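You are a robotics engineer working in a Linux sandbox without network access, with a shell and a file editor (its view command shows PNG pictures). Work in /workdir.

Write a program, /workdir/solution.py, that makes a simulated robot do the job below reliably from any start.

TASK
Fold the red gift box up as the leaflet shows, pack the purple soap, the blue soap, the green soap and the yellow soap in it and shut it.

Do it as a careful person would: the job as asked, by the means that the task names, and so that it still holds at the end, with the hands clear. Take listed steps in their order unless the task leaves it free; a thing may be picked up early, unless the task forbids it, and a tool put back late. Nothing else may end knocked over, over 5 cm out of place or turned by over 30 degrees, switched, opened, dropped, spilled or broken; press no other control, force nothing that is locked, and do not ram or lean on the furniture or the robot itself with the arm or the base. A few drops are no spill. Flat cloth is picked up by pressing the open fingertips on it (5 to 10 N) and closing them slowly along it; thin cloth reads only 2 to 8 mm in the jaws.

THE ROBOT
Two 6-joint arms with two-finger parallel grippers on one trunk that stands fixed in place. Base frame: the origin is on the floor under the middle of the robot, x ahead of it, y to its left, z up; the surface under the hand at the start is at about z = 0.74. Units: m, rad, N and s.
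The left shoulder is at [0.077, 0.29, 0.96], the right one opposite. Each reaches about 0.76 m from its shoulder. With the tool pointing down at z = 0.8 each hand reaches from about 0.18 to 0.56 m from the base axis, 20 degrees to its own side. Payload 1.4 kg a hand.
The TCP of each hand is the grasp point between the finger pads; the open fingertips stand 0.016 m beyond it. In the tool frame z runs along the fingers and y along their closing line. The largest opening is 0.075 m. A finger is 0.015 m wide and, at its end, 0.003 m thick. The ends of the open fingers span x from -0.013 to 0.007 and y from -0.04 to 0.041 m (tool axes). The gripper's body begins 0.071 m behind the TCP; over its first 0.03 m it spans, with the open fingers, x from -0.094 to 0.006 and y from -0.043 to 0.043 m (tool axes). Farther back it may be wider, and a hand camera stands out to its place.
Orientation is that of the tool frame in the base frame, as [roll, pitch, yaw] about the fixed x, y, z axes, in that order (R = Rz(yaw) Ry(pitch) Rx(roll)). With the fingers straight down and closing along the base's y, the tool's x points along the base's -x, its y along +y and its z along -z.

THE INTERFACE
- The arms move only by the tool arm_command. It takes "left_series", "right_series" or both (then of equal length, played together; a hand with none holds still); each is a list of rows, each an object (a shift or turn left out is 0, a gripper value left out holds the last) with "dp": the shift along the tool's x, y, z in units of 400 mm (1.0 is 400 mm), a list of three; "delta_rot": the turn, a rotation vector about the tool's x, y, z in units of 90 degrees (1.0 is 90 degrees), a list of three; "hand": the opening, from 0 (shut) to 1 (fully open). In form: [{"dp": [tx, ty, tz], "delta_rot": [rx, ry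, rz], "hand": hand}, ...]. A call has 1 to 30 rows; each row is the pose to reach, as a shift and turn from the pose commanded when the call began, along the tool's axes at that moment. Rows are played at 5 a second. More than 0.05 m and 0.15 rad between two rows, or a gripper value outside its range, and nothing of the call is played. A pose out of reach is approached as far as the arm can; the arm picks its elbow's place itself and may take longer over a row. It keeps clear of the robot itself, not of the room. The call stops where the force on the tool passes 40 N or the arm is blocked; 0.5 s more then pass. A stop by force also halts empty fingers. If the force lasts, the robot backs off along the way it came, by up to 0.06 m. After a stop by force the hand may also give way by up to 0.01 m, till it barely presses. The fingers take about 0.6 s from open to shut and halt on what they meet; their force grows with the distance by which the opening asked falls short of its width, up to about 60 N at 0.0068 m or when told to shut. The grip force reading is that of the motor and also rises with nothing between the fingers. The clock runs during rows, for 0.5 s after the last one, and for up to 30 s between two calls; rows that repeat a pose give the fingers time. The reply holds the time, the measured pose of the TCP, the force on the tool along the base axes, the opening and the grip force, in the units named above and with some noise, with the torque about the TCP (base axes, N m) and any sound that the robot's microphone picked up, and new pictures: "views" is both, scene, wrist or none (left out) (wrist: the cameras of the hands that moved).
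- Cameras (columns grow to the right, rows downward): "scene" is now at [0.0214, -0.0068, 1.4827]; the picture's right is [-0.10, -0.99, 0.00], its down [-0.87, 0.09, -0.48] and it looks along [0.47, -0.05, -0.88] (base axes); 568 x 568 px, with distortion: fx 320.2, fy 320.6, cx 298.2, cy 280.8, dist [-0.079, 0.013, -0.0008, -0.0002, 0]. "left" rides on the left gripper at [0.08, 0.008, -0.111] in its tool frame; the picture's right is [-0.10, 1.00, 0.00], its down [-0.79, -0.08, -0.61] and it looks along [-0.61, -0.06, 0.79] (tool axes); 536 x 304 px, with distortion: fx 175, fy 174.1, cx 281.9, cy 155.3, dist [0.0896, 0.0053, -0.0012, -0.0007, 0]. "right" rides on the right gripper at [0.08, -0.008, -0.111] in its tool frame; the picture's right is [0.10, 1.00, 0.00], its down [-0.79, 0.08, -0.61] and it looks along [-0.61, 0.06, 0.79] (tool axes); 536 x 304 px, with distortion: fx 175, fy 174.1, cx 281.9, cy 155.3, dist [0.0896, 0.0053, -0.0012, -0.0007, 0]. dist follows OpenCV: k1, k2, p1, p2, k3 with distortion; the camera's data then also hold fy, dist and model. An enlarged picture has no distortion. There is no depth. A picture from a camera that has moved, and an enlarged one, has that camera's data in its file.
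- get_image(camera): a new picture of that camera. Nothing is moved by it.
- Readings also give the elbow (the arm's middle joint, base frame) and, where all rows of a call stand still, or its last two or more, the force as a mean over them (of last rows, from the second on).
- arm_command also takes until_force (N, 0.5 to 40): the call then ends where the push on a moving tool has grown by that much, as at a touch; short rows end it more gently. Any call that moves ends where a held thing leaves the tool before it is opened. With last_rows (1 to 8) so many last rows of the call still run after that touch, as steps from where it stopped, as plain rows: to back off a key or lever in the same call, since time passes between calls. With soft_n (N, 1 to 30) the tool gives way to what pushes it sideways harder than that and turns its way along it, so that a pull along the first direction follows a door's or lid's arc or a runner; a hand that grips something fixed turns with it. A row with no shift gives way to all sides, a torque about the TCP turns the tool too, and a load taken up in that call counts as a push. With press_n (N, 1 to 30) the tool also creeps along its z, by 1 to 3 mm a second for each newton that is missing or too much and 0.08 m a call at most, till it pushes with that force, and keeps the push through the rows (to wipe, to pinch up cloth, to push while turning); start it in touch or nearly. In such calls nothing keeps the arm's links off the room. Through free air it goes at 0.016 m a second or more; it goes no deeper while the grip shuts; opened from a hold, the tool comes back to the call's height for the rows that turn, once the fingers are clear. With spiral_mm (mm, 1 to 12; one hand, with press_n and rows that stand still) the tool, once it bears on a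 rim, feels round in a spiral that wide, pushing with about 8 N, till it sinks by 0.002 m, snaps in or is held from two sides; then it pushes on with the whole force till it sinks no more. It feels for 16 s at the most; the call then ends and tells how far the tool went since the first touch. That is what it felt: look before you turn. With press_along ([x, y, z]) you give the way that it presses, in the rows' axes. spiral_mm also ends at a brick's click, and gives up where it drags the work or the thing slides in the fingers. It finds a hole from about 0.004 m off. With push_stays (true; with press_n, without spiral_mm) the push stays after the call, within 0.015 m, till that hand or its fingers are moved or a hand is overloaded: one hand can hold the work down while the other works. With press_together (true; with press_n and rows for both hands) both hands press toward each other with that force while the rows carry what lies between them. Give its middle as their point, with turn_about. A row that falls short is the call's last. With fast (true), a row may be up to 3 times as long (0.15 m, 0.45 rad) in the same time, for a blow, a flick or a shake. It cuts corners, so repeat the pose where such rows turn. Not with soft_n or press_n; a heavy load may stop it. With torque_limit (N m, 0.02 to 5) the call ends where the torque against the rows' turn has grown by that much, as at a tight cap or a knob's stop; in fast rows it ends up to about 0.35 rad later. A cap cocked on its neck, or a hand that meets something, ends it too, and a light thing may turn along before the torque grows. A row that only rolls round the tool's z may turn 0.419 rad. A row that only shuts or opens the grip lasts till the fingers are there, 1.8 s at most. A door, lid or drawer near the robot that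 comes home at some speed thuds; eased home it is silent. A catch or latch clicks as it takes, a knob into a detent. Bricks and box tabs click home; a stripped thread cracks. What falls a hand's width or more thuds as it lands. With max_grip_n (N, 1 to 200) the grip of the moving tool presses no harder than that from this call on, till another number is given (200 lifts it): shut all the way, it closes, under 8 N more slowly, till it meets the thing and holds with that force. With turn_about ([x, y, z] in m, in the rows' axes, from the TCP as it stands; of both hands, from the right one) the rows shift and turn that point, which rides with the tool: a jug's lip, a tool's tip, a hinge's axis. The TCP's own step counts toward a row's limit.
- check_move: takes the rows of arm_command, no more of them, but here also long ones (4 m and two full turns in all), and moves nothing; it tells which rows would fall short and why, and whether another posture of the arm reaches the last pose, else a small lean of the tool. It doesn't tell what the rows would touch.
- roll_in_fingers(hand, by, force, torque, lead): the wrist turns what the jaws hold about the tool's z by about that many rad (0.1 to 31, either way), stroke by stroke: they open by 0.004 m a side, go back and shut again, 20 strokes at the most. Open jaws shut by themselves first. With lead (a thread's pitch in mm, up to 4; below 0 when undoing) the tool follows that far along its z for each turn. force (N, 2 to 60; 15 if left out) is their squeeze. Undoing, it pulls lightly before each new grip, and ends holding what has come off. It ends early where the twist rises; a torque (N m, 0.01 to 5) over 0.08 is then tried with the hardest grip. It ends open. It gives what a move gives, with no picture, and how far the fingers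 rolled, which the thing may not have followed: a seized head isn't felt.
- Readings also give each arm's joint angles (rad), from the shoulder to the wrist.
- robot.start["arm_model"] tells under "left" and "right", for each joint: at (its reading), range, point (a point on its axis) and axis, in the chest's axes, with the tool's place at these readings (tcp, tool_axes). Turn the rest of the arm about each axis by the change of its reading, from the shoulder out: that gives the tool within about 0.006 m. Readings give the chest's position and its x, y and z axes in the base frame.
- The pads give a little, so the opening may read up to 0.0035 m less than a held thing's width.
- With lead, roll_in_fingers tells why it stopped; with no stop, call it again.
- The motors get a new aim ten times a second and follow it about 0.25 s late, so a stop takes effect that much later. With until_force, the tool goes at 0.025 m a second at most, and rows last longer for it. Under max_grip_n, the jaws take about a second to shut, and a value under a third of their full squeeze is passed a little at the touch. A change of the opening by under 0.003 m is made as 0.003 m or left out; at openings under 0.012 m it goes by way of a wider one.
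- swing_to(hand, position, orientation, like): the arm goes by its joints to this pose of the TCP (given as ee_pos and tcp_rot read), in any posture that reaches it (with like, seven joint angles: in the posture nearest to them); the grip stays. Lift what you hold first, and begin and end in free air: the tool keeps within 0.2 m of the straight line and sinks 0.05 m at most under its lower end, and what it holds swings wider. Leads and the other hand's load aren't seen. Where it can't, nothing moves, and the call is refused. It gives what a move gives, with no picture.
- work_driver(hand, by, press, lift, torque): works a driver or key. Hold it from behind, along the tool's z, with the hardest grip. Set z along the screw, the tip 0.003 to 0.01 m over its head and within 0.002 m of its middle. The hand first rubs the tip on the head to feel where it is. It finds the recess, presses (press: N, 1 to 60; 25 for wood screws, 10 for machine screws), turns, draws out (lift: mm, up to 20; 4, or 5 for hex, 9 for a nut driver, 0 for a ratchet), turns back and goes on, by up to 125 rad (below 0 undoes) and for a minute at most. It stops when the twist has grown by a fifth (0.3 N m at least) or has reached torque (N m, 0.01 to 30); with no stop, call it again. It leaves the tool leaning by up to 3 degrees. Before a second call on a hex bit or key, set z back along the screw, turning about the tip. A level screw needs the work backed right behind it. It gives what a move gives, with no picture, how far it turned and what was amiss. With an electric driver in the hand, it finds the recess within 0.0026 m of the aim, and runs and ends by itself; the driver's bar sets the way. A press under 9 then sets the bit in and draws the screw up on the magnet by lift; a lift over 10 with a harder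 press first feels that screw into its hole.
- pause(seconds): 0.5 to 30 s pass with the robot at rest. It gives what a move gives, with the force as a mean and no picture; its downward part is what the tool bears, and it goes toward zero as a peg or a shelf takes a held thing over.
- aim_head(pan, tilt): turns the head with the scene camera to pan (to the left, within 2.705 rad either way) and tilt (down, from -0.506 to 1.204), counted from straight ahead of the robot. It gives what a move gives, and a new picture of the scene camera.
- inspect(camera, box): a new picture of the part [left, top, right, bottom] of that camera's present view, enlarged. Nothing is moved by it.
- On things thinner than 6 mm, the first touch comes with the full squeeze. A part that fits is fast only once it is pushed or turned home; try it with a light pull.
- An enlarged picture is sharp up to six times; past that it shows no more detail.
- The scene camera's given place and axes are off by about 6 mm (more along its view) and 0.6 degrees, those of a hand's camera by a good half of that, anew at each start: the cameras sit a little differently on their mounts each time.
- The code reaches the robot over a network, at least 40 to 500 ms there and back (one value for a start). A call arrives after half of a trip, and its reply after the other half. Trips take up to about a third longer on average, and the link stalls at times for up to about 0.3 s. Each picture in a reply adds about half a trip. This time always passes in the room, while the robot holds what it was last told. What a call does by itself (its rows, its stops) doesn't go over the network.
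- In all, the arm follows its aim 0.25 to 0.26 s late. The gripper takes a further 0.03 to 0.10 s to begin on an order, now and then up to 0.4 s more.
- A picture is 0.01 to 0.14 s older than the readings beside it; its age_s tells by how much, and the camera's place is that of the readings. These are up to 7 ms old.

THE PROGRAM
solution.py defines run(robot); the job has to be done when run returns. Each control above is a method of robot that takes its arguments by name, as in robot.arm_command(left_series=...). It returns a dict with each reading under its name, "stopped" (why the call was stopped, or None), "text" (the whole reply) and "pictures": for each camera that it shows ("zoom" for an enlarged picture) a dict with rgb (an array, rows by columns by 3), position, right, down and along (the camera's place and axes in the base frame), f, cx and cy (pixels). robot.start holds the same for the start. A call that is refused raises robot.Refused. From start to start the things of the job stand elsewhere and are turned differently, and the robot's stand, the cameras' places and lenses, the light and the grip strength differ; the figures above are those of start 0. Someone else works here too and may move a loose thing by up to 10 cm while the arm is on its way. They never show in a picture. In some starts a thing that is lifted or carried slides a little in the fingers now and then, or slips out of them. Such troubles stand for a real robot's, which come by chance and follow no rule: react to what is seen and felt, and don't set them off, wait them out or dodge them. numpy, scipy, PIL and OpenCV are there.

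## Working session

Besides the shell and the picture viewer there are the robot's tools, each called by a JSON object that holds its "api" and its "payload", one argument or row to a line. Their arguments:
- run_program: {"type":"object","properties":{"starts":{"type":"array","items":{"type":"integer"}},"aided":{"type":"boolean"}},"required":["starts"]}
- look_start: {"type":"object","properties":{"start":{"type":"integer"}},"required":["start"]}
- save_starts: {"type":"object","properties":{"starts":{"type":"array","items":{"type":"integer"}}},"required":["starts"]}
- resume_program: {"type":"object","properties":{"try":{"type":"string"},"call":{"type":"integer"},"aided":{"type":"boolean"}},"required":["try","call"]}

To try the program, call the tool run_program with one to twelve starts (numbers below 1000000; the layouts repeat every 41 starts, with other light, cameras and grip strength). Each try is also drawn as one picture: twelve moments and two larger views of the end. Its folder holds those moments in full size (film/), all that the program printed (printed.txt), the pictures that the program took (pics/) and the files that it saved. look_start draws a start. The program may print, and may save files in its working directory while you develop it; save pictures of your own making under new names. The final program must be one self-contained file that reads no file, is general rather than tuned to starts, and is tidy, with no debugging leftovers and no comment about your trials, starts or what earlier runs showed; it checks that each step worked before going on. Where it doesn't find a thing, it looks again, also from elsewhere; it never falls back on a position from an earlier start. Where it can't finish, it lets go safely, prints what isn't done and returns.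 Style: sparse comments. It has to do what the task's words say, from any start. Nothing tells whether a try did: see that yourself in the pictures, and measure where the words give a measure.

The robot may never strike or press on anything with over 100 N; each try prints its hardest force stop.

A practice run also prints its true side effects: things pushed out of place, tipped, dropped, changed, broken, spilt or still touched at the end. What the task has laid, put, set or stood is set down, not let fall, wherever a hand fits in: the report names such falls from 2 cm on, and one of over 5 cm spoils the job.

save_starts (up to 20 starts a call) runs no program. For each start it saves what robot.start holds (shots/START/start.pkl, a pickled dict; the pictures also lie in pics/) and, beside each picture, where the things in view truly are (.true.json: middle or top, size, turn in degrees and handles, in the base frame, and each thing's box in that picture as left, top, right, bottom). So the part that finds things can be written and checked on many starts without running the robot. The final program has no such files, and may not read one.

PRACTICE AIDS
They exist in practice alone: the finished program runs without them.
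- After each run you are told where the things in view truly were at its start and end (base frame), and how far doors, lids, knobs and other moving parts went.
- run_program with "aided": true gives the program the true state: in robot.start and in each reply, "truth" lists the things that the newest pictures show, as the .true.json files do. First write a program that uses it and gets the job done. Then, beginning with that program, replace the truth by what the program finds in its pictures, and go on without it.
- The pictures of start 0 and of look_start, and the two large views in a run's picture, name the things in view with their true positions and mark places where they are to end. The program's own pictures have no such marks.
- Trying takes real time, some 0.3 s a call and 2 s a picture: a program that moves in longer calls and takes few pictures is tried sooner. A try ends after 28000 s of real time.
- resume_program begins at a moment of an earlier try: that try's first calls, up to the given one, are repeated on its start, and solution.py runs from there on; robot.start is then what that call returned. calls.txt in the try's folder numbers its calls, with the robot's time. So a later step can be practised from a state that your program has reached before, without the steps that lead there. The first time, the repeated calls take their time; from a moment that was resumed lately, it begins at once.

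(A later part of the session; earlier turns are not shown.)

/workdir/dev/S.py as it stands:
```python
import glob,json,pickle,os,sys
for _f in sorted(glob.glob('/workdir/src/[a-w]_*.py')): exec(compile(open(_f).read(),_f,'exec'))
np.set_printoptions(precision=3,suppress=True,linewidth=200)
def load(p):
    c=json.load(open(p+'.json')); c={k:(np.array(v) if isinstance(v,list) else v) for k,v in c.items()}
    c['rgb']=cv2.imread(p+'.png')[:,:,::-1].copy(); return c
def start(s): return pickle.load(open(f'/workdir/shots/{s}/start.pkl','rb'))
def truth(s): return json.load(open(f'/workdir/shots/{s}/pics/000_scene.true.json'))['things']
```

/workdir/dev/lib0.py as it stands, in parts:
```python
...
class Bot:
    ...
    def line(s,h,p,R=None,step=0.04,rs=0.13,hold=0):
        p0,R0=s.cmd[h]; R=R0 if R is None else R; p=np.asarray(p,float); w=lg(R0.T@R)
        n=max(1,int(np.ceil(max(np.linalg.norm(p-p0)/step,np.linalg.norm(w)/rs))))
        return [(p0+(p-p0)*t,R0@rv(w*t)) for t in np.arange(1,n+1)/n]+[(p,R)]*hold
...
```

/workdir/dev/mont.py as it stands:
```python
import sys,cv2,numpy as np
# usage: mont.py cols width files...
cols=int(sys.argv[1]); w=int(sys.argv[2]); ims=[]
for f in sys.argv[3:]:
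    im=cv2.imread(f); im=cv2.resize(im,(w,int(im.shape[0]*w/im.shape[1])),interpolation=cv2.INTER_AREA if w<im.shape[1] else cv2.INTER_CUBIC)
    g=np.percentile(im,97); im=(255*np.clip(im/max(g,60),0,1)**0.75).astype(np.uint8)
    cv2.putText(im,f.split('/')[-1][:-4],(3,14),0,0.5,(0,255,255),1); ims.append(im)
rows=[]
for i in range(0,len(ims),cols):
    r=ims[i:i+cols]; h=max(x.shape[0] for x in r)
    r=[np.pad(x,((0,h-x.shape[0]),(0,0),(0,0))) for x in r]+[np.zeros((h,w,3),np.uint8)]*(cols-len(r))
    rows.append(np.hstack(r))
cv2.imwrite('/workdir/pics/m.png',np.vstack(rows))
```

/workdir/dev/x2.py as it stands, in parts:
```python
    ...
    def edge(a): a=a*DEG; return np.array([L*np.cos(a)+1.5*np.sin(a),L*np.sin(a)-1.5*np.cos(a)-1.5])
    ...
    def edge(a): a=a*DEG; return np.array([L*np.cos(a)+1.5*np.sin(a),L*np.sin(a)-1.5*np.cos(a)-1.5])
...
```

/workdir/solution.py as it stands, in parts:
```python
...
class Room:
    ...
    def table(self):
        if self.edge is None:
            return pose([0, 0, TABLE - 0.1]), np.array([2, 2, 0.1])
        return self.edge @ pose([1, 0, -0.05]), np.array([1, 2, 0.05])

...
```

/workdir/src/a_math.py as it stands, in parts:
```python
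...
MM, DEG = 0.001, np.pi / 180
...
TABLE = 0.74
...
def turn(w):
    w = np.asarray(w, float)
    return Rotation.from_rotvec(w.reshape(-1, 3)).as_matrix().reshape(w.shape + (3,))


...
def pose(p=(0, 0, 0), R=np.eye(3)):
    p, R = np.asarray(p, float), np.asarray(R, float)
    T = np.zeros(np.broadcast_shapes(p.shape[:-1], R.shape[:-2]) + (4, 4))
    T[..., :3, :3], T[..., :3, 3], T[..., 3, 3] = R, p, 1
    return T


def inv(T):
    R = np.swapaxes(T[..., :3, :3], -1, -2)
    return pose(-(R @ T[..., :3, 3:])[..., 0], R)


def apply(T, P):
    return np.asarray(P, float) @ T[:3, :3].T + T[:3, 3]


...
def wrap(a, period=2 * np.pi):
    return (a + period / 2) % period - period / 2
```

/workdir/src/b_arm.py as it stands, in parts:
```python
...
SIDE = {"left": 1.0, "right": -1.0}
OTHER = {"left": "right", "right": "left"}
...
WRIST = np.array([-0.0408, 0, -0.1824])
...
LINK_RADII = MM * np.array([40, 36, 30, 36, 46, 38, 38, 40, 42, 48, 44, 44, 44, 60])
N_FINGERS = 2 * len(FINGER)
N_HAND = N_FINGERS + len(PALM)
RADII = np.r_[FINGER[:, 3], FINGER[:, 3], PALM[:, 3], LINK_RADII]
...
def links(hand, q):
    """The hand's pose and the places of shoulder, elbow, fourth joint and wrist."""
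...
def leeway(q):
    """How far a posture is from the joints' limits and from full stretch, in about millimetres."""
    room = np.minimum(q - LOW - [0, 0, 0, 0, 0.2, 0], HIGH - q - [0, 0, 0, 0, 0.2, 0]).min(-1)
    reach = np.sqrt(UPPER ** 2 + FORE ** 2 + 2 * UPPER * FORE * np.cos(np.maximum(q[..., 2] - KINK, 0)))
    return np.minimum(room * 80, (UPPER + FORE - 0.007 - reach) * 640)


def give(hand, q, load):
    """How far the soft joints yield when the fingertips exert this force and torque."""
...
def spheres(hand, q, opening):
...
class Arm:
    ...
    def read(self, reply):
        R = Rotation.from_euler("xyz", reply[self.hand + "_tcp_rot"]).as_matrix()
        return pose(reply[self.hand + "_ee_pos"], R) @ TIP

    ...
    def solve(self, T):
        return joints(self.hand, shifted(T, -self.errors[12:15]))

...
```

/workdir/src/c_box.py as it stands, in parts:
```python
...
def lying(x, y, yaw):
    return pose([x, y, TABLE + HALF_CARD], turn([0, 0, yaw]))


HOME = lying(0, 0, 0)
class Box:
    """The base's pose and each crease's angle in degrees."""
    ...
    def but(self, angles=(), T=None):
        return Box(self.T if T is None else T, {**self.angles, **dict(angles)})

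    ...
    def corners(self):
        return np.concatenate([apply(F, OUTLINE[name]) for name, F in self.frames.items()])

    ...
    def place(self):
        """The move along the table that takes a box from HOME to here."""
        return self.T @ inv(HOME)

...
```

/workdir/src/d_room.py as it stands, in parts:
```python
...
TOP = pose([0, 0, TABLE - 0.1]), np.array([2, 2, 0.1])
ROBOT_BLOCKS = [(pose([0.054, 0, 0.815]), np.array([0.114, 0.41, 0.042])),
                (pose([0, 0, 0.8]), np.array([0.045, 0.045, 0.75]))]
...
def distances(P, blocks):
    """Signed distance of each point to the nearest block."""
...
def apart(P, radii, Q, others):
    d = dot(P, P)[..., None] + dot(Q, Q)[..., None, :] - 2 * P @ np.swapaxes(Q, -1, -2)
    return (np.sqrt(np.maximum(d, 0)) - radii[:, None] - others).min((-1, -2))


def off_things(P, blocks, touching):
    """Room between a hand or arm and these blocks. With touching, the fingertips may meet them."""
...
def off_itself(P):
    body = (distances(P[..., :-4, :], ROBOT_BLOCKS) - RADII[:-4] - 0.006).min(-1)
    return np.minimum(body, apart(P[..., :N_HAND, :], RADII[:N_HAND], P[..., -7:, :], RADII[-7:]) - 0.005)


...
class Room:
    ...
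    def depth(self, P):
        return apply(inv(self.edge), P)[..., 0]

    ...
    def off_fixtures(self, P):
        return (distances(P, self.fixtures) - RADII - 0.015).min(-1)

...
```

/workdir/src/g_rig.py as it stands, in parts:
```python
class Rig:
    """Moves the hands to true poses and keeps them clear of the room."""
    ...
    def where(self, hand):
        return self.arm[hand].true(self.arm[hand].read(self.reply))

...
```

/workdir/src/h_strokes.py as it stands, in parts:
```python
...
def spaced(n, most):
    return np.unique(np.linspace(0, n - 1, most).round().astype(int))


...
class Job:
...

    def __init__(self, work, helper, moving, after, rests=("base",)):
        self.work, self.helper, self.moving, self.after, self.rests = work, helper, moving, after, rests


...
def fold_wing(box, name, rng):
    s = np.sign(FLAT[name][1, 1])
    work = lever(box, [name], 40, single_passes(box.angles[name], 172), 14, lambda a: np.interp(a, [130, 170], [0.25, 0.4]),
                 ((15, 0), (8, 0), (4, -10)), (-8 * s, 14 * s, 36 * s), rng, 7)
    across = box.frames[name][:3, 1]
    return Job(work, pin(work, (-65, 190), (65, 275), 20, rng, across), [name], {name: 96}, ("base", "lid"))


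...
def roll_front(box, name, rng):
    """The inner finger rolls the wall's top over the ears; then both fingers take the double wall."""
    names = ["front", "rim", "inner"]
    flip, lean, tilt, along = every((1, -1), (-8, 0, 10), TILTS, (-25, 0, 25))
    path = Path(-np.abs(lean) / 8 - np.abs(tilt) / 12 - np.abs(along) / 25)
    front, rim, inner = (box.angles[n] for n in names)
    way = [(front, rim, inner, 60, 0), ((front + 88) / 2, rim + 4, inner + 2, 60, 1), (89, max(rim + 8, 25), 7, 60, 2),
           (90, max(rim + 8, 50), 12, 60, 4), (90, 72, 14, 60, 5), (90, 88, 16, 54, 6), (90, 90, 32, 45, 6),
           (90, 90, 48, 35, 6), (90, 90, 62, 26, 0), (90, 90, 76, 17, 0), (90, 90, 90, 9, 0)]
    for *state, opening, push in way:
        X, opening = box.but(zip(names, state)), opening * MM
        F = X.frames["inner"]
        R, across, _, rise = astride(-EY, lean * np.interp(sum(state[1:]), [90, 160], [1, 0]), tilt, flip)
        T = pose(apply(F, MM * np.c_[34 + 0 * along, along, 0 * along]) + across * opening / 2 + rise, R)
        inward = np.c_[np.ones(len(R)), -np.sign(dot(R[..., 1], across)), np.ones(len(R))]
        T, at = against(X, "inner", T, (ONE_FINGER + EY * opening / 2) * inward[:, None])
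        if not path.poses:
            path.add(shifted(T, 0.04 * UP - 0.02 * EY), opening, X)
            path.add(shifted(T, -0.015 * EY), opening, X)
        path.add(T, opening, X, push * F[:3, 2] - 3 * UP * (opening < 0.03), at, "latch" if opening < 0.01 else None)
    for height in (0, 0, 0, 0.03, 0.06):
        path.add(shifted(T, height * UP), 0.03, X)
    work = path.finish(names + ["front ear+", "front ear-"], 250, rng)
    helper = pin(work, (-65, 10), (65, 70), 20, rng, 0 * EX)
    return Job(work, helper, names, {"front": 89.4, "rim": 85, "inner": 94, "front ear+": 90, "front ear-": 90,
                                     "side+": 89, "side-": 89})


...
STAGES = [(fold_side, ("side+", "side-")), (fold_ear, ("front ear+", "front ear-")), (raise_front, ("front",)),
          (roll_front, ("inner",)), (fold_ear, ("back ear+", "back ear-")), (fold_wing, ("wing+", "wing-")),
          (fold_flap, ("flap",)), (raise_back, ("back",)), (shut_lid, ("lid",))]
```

View /workdir/pics/m.png

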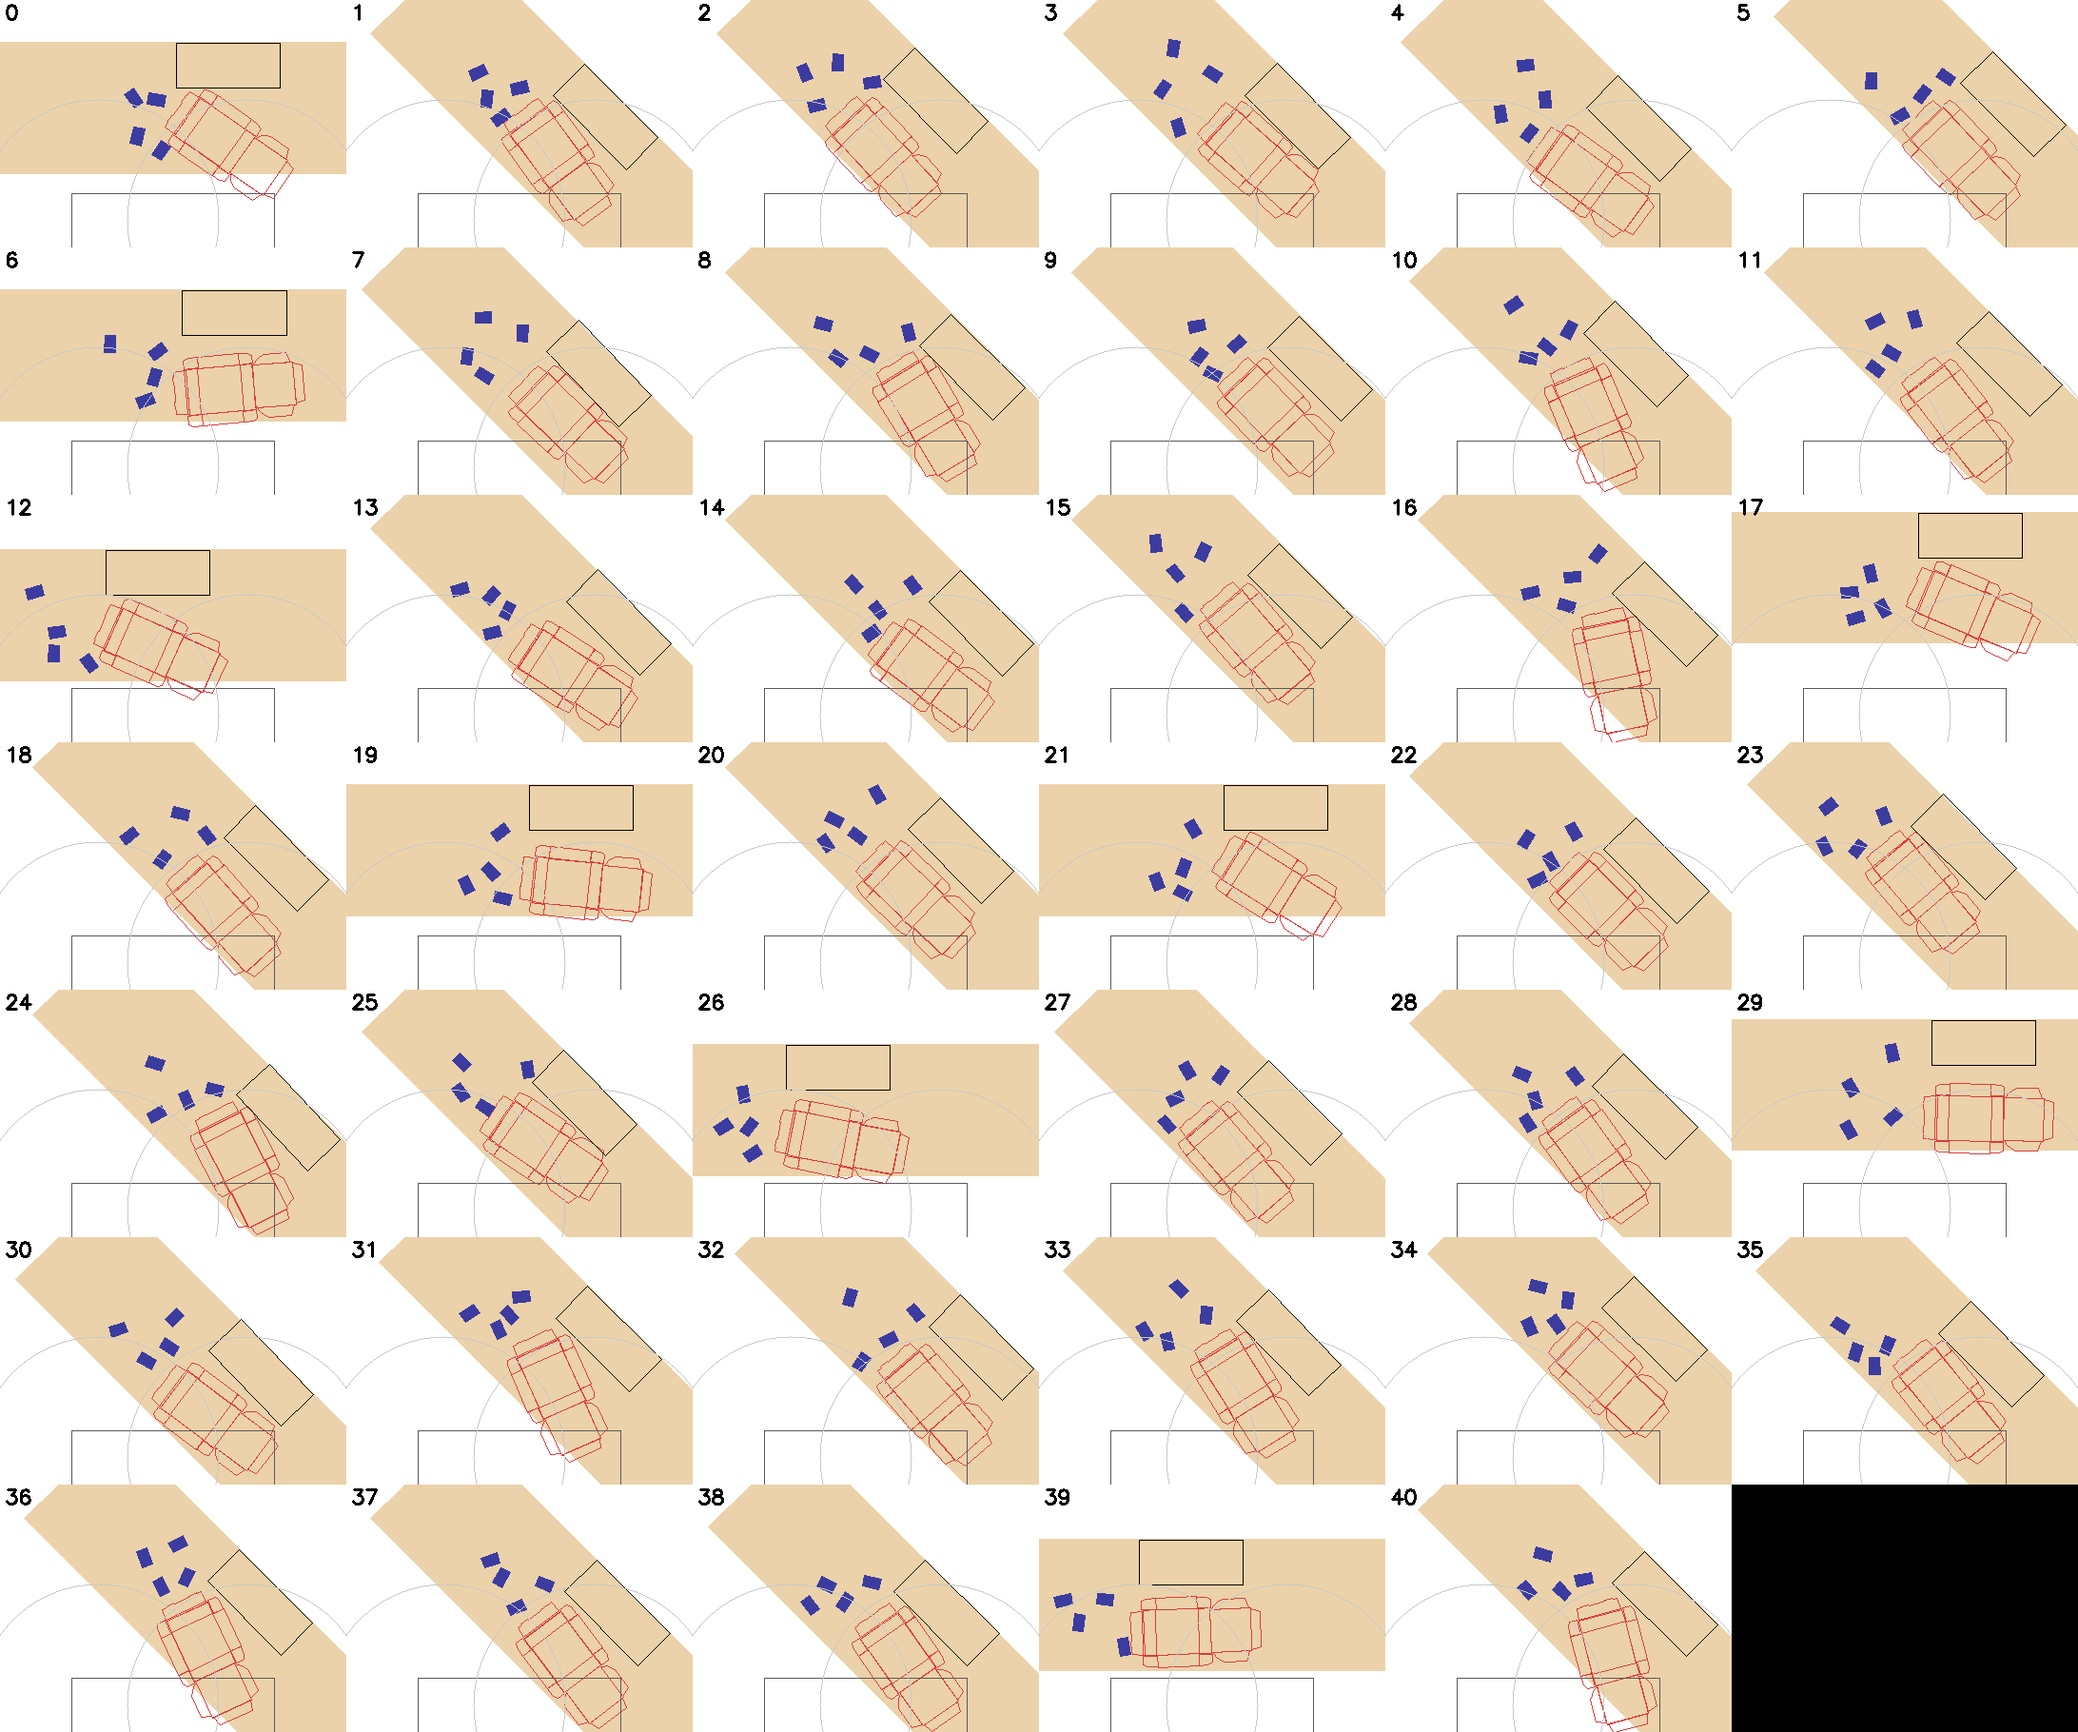

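```bash
cd /workdir; cat > src/i_plan.py <<'EOF'
AMPLE = 15
BULK = np.r_[N_FINGERS - 4, N_FINGERS + np.array([1, 7, 9, 10]), N_HAND + np.array([0, 2, 4, 6])]


def loads_at(place, loads):
    return np.concatenate([loads[..., :3] @ place[:3, :3].T, loads[..., 3:] @ place[:3, :3].T], -1)


def in_reach(rig, hand, path, place, steps):
    """The ways of a path that the hand can reach: their numbers, merits, postures and postures to ask for."""
    arm = rig.arm[hand]
    poses = place @ path.poses[:, steps]
    q = arm.solve(poses)
    off_edge = np.where(poses[..., 2, 3] < TABLE + 0.012, rig.room.depth(poses[..., :3, 3]) / MM - 8, 99)
    merit = np.minimum(path.spare, np.minimum(leeway(arm.asked(q)), off_edge).min(1))
    ways = np.flatnonzero(merit > 0)
    q = q[ways]
    asked = q + give(hand, q, loads_at(place, path.loads[ways][:, steps]))
    return ways, np.minimum(merit[ways], leeway(arm.asked(asked)).min(1)), q, asked


def in_the_clear(rig, hand, job, path, place, steps, most, soaps):
    """The best of those ways, rated also for what the arm might run into, with their spheres."""
    ways, merit, q, asked = in_reach(rig, hand, path, place, steps)
    wrist = links(hand, q)[0] @ np.r_[WRIST, 1]
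    near = np.minimum(distances(wrist[..., :3], rig.room.fixtures + ROBOT_BLOCKS).min(1) / MM - 40, merit)
    best = np.argsort(-np.minimum(near, AMPLE) - 0.3 * path.liking[ways])[:most]
    best = best[near[best] > 0]
    ways, merit = ways[best], merit[best]
    true, asked = (spheres(hand, p[best], path.openings[steps]) for p in (q, asked))
    spare = np.minimum.reduce([rig.room.off_fixtures(true), off_itself(true), off_itself(asked) + 0.003])
    if soaps:
        spare = np.minimum(spare, 2 * off_things(true, soaps, False))
    for i, step in enumerate(steps):
        arm = true[:, i, N_HAND:] - place[:3, 3]
        blocks = [TOP] + path.boxes[step].blocks()
        spare[:, i] = np.minimum(spare[:, i], (distances(arm @ place[:3, :3], blocks) - LINK_RADII - 0.008).min(-1))
    merit = np.minimum(merit, spare.min(1) / MM)
    return tuple(v[merit > 0] for v in (ways, merit, true, asked))


def box_fits(room, corners, place):
    """Millimetres between the box and the fixtures, or by which it is safely on the table."""
    clear = distances(apply(place, corners), room.fixtures + ROBOT_BLOCKS[1:]).min() / MM
    return min(clear, room.depth(place[:3, 3]) / MM - 75)


def best_way(rig, job, place, soaps=(), thorough=False):
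    """Score, working hand, and the numbers of its way and of the helper's."""
    best = (-9, None, 0, 0)
    limit = min(AMPLE, box_fits(rig.room, job.corners, place))
    if limit < 0:
        return best
    steps = spaced(len(job.work.boxes), 24) if thorough else job.keys
    steps = np.union1d(steps, job.keys)
    for hand in SIDE:
        a, merit_a, true_a, asked_a = in_the_clear(rig, hand, job, job.work, place, steps, 90 if thorough else 30, soaps)
        if not len(a):
            continue
        b, merit_b, true_b, asked_b = in_the_clear(rig, OTHER[hand], job, job.helper, place, steps, 250 if thorough else 70, soaps)
        i, j = np.nonzero(np.abs(job.work.line[a, None] - job.helper.line[b]) < 0.025)
        if not len(i):
            continue
        liking = job.work.liking[a[i]] + job.helper.liking[b[j]]
        merit = np.minimum(np.minimum(merit_a[i], merit_b[j]), limit)
        for part, most in ((BULK, 4000 if thorough else 1200), (slice(None), 200 if thorough else 30)):
            keep = np.argsort(-(merit + liking) * (merit > 0) + 99 * (merit <= 0))[:most]
            i, j, merit, liking = (v[keep] for v in (i, j, merit, liking))
            for P, Q, margin in ((true_a, true_b, 8), (asked_a, asked_b, 11))[part is BULK:]:
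                spare = apart(P[:, :, part][i], RADII[part], Q[:, :, part][j], RADII[part]).min(1)
                merit = np.minimum(merit, spare / MM - margin)
        score = np.where(merit > 0, merit + liking, -9)
        k = np.argmax(score)
        if score[k] > best[0]:
            best = (score[k], hand, a[i[k]], b[j[k]])
    return best
EOF
python - <<'EOF'
import re
p='/workdir/src/h_strokes.py'; s=open(p).read()
s=s.replace('''    def __init__(self, work, helper, moving, after, rests=("base",)):
        self.work, self.helper, self.moving, self.after, self.rests = work, helper, moving, after, rests
''','''    def __init__(self, work, helper, moving, after):
        self.work, self.helper, self.moving, self.after = work, helper, moving, after
        self.keys = np.union1d(work.keys, helper.keys).astype(int)
        self.corners = np.concatenate([work.boxes[i].corners() for i in spaced(len(work.boxes), 8)])
''').replace(', ("base", "lid"))',')')
open(p,'w').write(s)
EOF
cat > dev/fake.py <<'EOF'
exec(open('/workdir/dev/lay.py').read().split("if __name__")[0])
class FakeRobot:
    def __init__(s,n): s.start=start(n)
def fixtures(edge,y):
    return [(edge@pose([0.343,y,0],turn([0,34*DEG,0]))@pose([0.1,0,0.165]),np.array([0.1,0.21,0.165])),(edge@pose([0.63,0,0]),np.array([0.1,2,2]))]
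def fake(n):
    L=LAY[n%41]; r=Rig(FakeRobot(n)); r.room.edge=L['edge']; r.room.fixtures=fixtures(L['edge'],apply(inv(L['edge']),L['leaflet'][:3,3])[1]); r.box=Box(L['T'])
    r.room.soaps=dict(enumerate(L['soaps'])); return r
def all_jobs(rng):
    B=Box(HOME); J=[]
    for make,names in STAGES:
        for n in names: j=make(B,n,rng); B=B.but(j.after); J.append((n,j))
    return J
EOF
cat > dev/t21.py <<'EOF'
exec(open('/workdir/dev/fake.py').read())
import time
J=all_jobs(np.random.default_rng(0))
print('   ',' '.join('%6s'%n.replace('front ear','fe').replace('back ear','be') for n,j in J))
for s in range(41):
    r=fake(s); t=time.time(); R=[best_way(r,j,r.box.place) for n,j in J]
    print('%3d'%s,' '.join('%5.0f%s'%(b[0],(b[1] or ' ')[0]) for b in R),'%.1f'%(time.time()-t))
EOF
python dev/t21.py
```

```text
     side+  side-    fe+    fe-  front  inner    be+    be-  wing+  wing-   flap   back    lid
  0     4l     3r    12l    -9     12l    12l    -9     13r    -9      8r    -9     -2r    -9  0.3
  1     6l     3r    12l    -9     12l    11l    -9     12r    -9     -9     -9     -9     -9  0.3
  2     4l     4r    12l    -9     12l    13l    -9     13r    -9     -9     -9     -9     -9  0.3
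  3     5l    -9      6l    -9      8l     8l    -9      8r    -9     -9     -9     -9     -9  0.3
  4    -9     -9     11l    11l     8l     3l    -9     -9     -9     -9     -9     -9     -9  0.3
  5     6l     9r    12l    -9     12l    12l    -9     13r    -9     -9     -9     -9     -9  0.3
  6     4r    11r     9l    12l     8l    13l    13r    14r    -9     -9     -9     -2r    14r 0.4
  7    -9     -9      5l    -9      8l     6l    -9     -9     -9     -9     -9     -9     -9  0.2
  8    -9     -9     11l    -9     12l    12r    -9      1r    -9     -9     -9     -9     -9  0.2
  9    12l     4r    12l    -9     12l    12r    -9      6r    -9     -9     -9     -9     -9  0.3
 10    13l    -0r    12l    -9      4l    11l    -9     -9     -9     -9     -9     -9     -9  0.3
 11    13l    10r    12l    -9     13l    11l    -9     -9     -9     -9     -9     -9     -9  0.3
 12    11l     3r    12l    -9     14l    15l    -9     13r    -9     -9      4r    13r    -9  0.4
 13    -9     -9      6l    11l    11l    12l    -9     -9     -9     -9     -9     -9     -9  0.2
 14    -9     10r    11l     8r    13l    12l    -9     -9     -9     -9     -9     -9     -9  0.2
 15     8l     1r    12l    -9     12l    11l     3r    13r    -9     -9     -9     -9     -9  0.3
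 16    -9     -9      4l    -9      2l     6r    -9     -9     -9     -9     -9     -9     -9  0.1
 17    -9     -5r    11l    -9     -0l    10l    -3r    10r    -9     -9     -9     -9     12r 0.2
 18     2l     7r    12l     6r    13l    12l    -9     -9     -9     -9     -9     -9     -9  0.3
 19     7l    12r     9l    12l    12l    13l    13r    14r    -9     -9     -9     -2r    14r 0.4
 20    13l    11r    12l    -9     12l    12l    -9     13r    -9     -9     -9     -9     -9  0.3
 21     4l     2r    12l    -9     12l    12l    -1r    13r    -9     -2r    -9     -9     -9  0.3
 22    12l     1r    12l    -9     13l    13l    -9      2r    -9     -9     -9     -9     -9  0.3
 23    -9     -9     12l    -9     12l    12l    -1r    13r    -9     -9     -9     -9     -9  0.2
 24    -9     -9      8l    -9     12l    10l    -9     -9     -9     -9     -9     -9     -9  0.2
 25    -9     -9     -9     -9     -9     -9     -9     -9     -9     -9     -9     -9     -9  0.0
 26    -9     11l    11l    12l    14l    15l    -9     13r    -9     -9     13r    13r    -3r 0.4
 27    12l     2r    12l    -9     12l    12l    -9     13r    -9     -9     -9     -9     -9  0.3
 28    13l     4r    12l    -9     12l    11l    -9     13r    -9     -9     -9     -9     -9  0.3
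 29     5r    -1r    11l    -9     -9      3l     5r     5r    -9     -9     -9     -9     13r 0.3
 30    -9     -9     11l    11l     6l     4l    -9     -9     -9     -9     -9     -9     -9  0.2
 31    14l     7r    10l    -9     10l     9l    -9     14r    -9     -9     -9     -9     -9  0.3
 32    -9     11r    11l    -9     12l    12r    -9     12r    -9     -9     -9     -9     -9  0.2
 33    -9     -9     12l    -9     12l    11l    -9     14r    -9     -9     -9     -9     -9  0.2
 34    -4l     2r    11l    -9     12l    11l    12r    13r    -9      8r    -0r     5r    -9  0.3
 35     5l    -3r    12l    -9     13l    12l    -9     12r    -9     -9     -9     -9     -9  0.3
 36    13l     1r    12l    -9      5l    11l    -9     -9     -9     -9     -9     -9     -9  0.3
 37    12l     4r    12l    -9     13l    11l    -9     -9     -9     -9     -9     -9     -9  0.3
 38     0l    -9     12l    -9      4l    10l    -9     -9     -9     -9     -9     -9     -9  0.3
 39    -9     11l    10l    12l    14l    15l     6r    13r     4r    12r    14r    13r    14r 0.5
 40    -4l     3r     4l    -9      4l    11r    -9     -9     -9     -9     -9     -9     -9  0.2
```

```bash
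cd /workdir; cat > dev/t22.py <<'EOF'
exec(open('/workdir/dev/fake.py').read())
import time
J=all_jobs(np.random.default_rng(0))
def maps(s):
    r=fake(s); E=r.room.edge; c=apply(inv(E),r.box.T[:3,3]); y0=np.arctan2(E[1,0],E[0,0])+np.pi
    D=np.arange(0.10,0.34,0.04); A=np.arange(-0.1,0.45,0.05); Y=np.arange(-60,61,20)
    M=np.zeros((len(J),len(Y),len(D),len(A)))
    for i,(n,j) in enumerate(J):
        for a,y in enumerate(Y):
            for b,d in enumerate(D):
                for k,al in enumerate(A):
                    p=apply(E,[d,c[1]+al,0]); M[i,a,b,k]=best_way(r,j,Box(lying(p[0],p[1],y0+y*DEG)).place)[0]
    S=9; im=np.full((len(J)*(len(D)*S+4),110+len(Y)*(len(A)*S+6),3),255,np.uint8)
    for i,(n,j) in enumerate(J):
        cv2.putText(im,n,(0,i*(len(D)*S+4)+30),0,0.5,(0,0,0))
        for a in range(len(Y)):
            m=M[i,a][::-1,::-1]; col=np.where((m>=9)[...,None],[0,170,0],np.where((m>=4)[...,None],[0,220,220],np.where((m>-9)[...,None],[0,120,255],[60,60,60])))
            col[:,-3]=col[:,-3]*0.75
            im[i*(len(D)*S+4):][:len(D)*S,110+a*(len(A)*S+6):][:,:len(A)*S]=np.kron(col,np.ones((S,S,1)))
    cv2.putText(im,'%d d%.0f y%.0f'%(s,c[0]*1000,wrap(r.box.yaw-y0)/DEG),(0,12),0,0.45,(0,0,255))
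    cv2.imwrite(f'pics/map{s}.png',im); pickle.dump(M,open(f'/tmp/map{s}.pkl','wb'))
for s in sys.argv[1:]:
    t=time.time(); maps(int(s)); print(s,time.time()-t)
EOF
export OMP_NUM_THREADS=1 OPENBLAS_NUM_THREADS=1; (python dev/t22.py 3 16 & python dev/t22.py 4 17; wait); python dev/mont.py 2 850 pics/map3.png pics/map16.png pics/map4.png pics/map17.png
```

```text
4 47.797064542770386
17 54.51578998565674
3 51.10684657096863
16 51.300137996673584
```

View /workdir/pics/m.png

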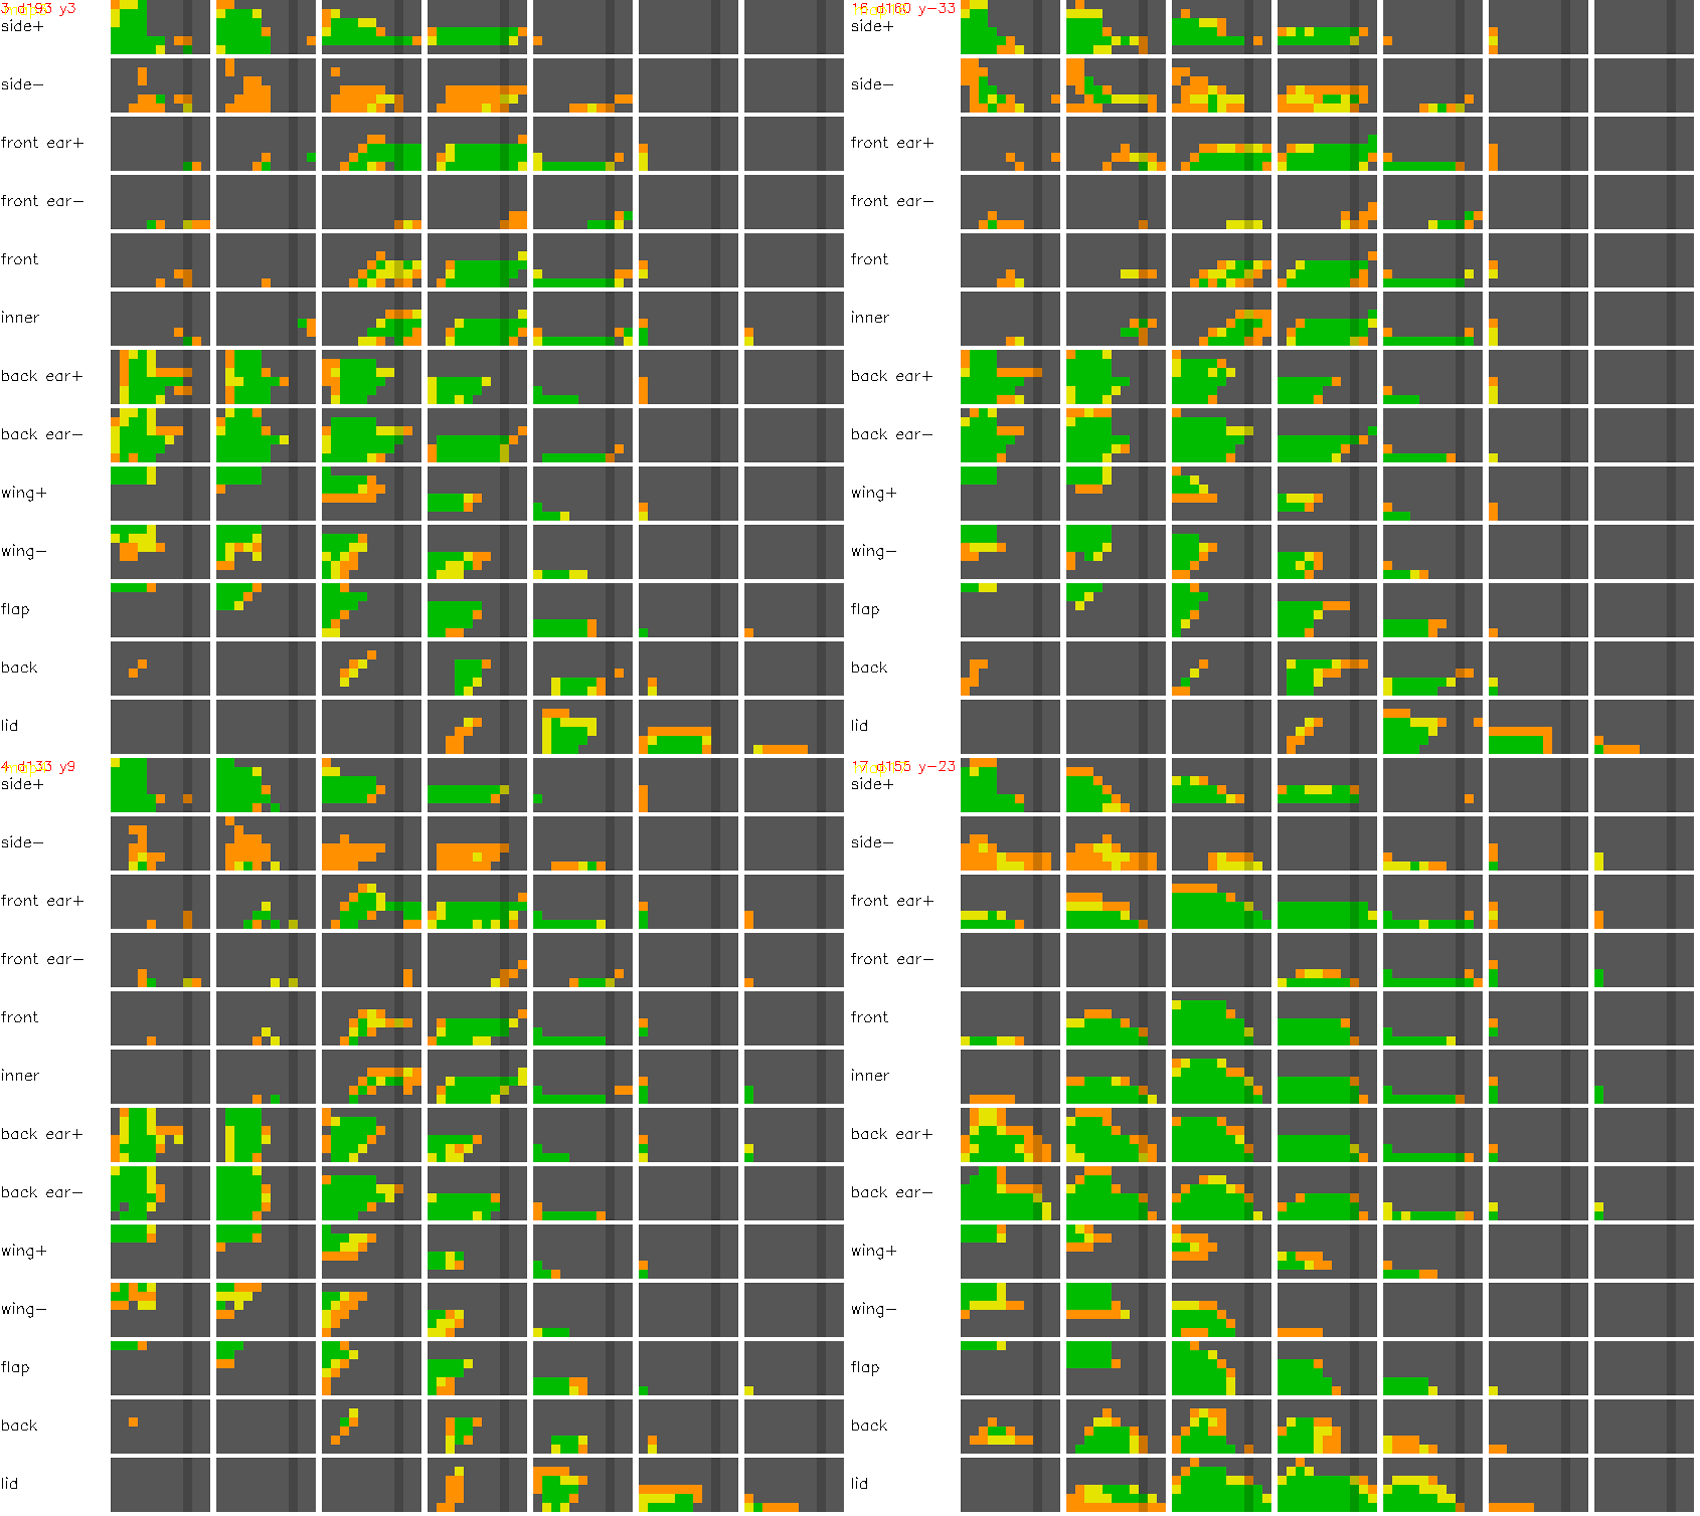

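```bash
cd /workdir; cat >> dev/fake.py <<'EOF'
def explain(r,j,place,b):
    sc,h,a,c=b
    if h is None: print('none'); return
    S={}
    for tag,hand,path,w in(('W',h,j.work,a),('H',OTHER[h],j.helper,c)):
        T=place@path.poses[w]; q=r.arm[hand].solve(T); qa=q+give(hand,q,loads_at(place,path.loads[w])); P,Q=spheres(hand,q,path.openings),spheres(hand,qa,path.openings); S[tag]=P,Q
        k=len(T)//3; z=path.poses[w,k,:3,2]
        print('  ',tag,hand[0],'lik %.1f spare %.0f lee %.0f/%.0f fix %.0f self %.0f/%.0f'%(path.liking[w],path.spare[w],leeway(q).min(),leeway(qa).min(),r.room.off_fixtures(P).min()*1e3,off_itself(P).min()*1e3,off_itself(Q).min()*1e3),'z',z.round(2),'x',path.poses[w,k,:3,0].round(1),'p',(path.poses[w,k,:2,3]*1e3).round(),'q',qa[np.argmin(leeway(qa))].round(2))
    print('   score %.1f fit %.0f arms %.0f/%.0f'%(sc,box_fits(r.room,j.corners,place),*[apart(S['W'][i],RADII,S['H'][i],RADII).min()*1e3-8 for i in(0,1)]))
def at(r,d,al,y):
    E=r.room.edge; c=apply(inv(E),r.box.T[:3,3]); p=apply(E,[d,c[1]+al,0]); return Box(lying(p[0],p[1],np.arctan2(E[1,0],E[0,0])+np.pi+y*DEG)).place
EOF
cat > dev/t23.py <<'EOF'
exec(open('/workdir/dev/fake.py').read())
J=dict(all_jobs(np.random.default_rng(0)))
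for s,n,d,al,y in((3,'side-',.15,0,0),(3,'side-',.15,.1,0),(3,'side-',.15,.2,0),(17,'side-',.12,.1,-20),(3,'front ear-',.11,0,0),(3,'front ear-',.11,0,-20),(4,'front ear-',.13,0,0),(3,'lid',.18,.25,0)):
    r=fake(s); P=at(r,d,al,y); print(s,n,d,al,y); explain(r,J[n],P,best_way(r,J[n],P)); print('  thorough',best_way(r,J[n],P,thorough=True))
EOF
python dev/t23.py
```

```text
3 side- 0.15 0 0
   W r lik -0.7 spare 49 lee 23/20 fix 16 self 99/99 z [ 0.25  0.17 -0.95] x [-0.   1.   0.2] p [-115.    0.] q [ 0.32  0.95  1.33  1.28  1.24 -0.47]
   H l lik -0.9 spare 45 lee 39/40 fix 176 self 20/10 z [-0.14 -0.27 -0.95] x [ 0.7 -0.7  0.1] p [53. 19.] q [ 1.23  1.02  1.29  0.66  1.81 -0.29]
   score 7.3 fit 53 arms 9/7
  thorough (np.float64(11.102469169305003), 'right', np.int64(56), np.int64(126))
3 side- 0.15 0.1 0
   W r lik -0.7 spare 59 lee 27/27 fix 18 self 132/129 z [ 0.25 -0.17 -0.95] x [ 0.   1.  -0.2] p [-115.    0.] q [ 0.3   0.97  1.12  1.02  1.26 -0.46]
   H l lik -1.1 spare 23 lee 56/56 fix 202 self 67/43 z [-0.33 -0.16 -0.93] x [ 0.1 -1.   0.1] p [27.  9.] q [ 1.    0.74  1.88  0.21  1.68 -1.36]
   score 7.3 fit 53 arms 9/10
  thorough (np.float64(10.757163070809025), 'right', np.int64(2), np.int64(323))
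3 side- 0.15 0.2 0
   W r lik -3.7 spare 45 lee 32/32 fix 30 self 174/172 z [ 0.2  -0.64 -0.74] x [ 0.2  0.8 -0.6] p [-116.  -35.] q [ 0.35  0.99  1.19  0.37  1.1  -0.2 ]
   H l lik -0.4 spare 48 lee 48/48 fix 228 self 153/156 z [-0.04  0.13 -0.99] x [-0.1  1.   0.1] p [ 50. -33.] q [0.35 0.96 1.38 0.67 1.49 1.22]
   score 2.6 fit 53 arms 7/22
  thorough (np.float64(10.430248694976338), 'right', np.int64(136), np.int64(393))
17 side- 0.12 0.1 -20
   W r lik -5.5 spare 49 lee 16/16 fix 75 self 142/135 z [ 0.11 -0.64 -0.76] x [ 0.1  0.8 -0.6] p [-115.   35.] q [ 0.05  1.09  0.95  0.91  0.88 -1.05]
   H l lik -1.5 spare 46 lee 14/15 fix 170 self 140/149 z [-0.07  0.5  -0.86] x [0.9 0.5 0.2] p [48. 19.] q [0.64 1.26 0.93 0.67 1.32 0.87]
   score 7.2 fit 45 arms 28/34
  thorough (np.float64(7.229728312562571), 'right', np.int64(71), np.int64(341))
3 front ear- 0.11 0 0
   W r lik -5.6 spare 33 lee 4/4 fix 22 self 59/59 z [ 0.36  0.05 -0.93] x [0.9 0.2 0.4] p [ -77. -125.] q [0.5  1.17 0.74 1.49 1.33 0.5 ]
   H l lik -0.5 spare 70 lee 78/79 fix 209 self 22/16 z [-0.18 -0.   -0.98] x [ 0.4 -0.9 -0.1] p [19. -6.] q [ 1.12  0.78  1.69  0.54  1.59 -0.82]
   score -2.8 fit 35 arms 15/10
  thorough (np.float64(-2.781523301520523), 'right', np.int64(23), np.int64(289))
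3 front ear- 0.11 0 -20
   W r lik -5.1 spare 53 lee 11/11 fix -9 self 104/104 z [ 0.51  0.04 -0.86] x [-0.5  0.8 -0.2] p [ -74. -123.] q [ 0.25  1.12  0.85  1.4   1.   -0.74]
   H l lik -1.1 spare 46 lee 82/81 fix 238 self 17/6 z [-0.33 -0.15 -0.93] x [ 0.6 -0.8 -0.1] p [ 36. -24.] q [ 1.1   0.63  2.04  0.2   1.66 -0.94]
   score 3.3 fit 24 arms 32/35
  thorough (np.float64(-2.9254109479724697), 'right', np.int64(16), np.int64(277))
4 front ear- 0.13 0 0
   W l lik -2.7 spare 33 lee 9/9 fix 59 self 90/90 z [-0.25  0.54 -0.8 ] x [0.8 0.6 0.2] p [ -78. -126.] q [0.54 1.18 0.81 1.01 0.95 0.55]
   H r lik -1.1 spare 58 lee 32/34 fix 76 self 26/13 z [ 0.15 -0.33 -0.93] x [-1.  -0.1 -0.1] p [-58. -15.] q [ 0.71  0.34  2.55  0.03  1.39 -1.64]
   score 5.2 fit 55 arms 22/40
  thorough (np.float64(5.782506370036789), 'left', np.int64(22), np.int64(416))
3 lid 0.18 0.25 0
   W r lik -0.7 spare 28 lee 18/18 fix 91 self 39/39 z [-0.17 -0.73 -0.66] x [ 1.  -0.1 -0.1] p [ 0. 67.] q [ 0.4   0.48  2.83 -1.15  1.42  1.36]
   H l lik -2.9 spare 23 lee 13/13 fix 227 self 121/121 z [-0.66  0.38 -0.65] x [-0.   0.8  0.5] p [  0. -96.] q [0.   1.24 0.9  0.7  0.75 1.18]
   score 3.7 fit 72 arms 55/61
  thorough (-9, None, 0, 0)
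```

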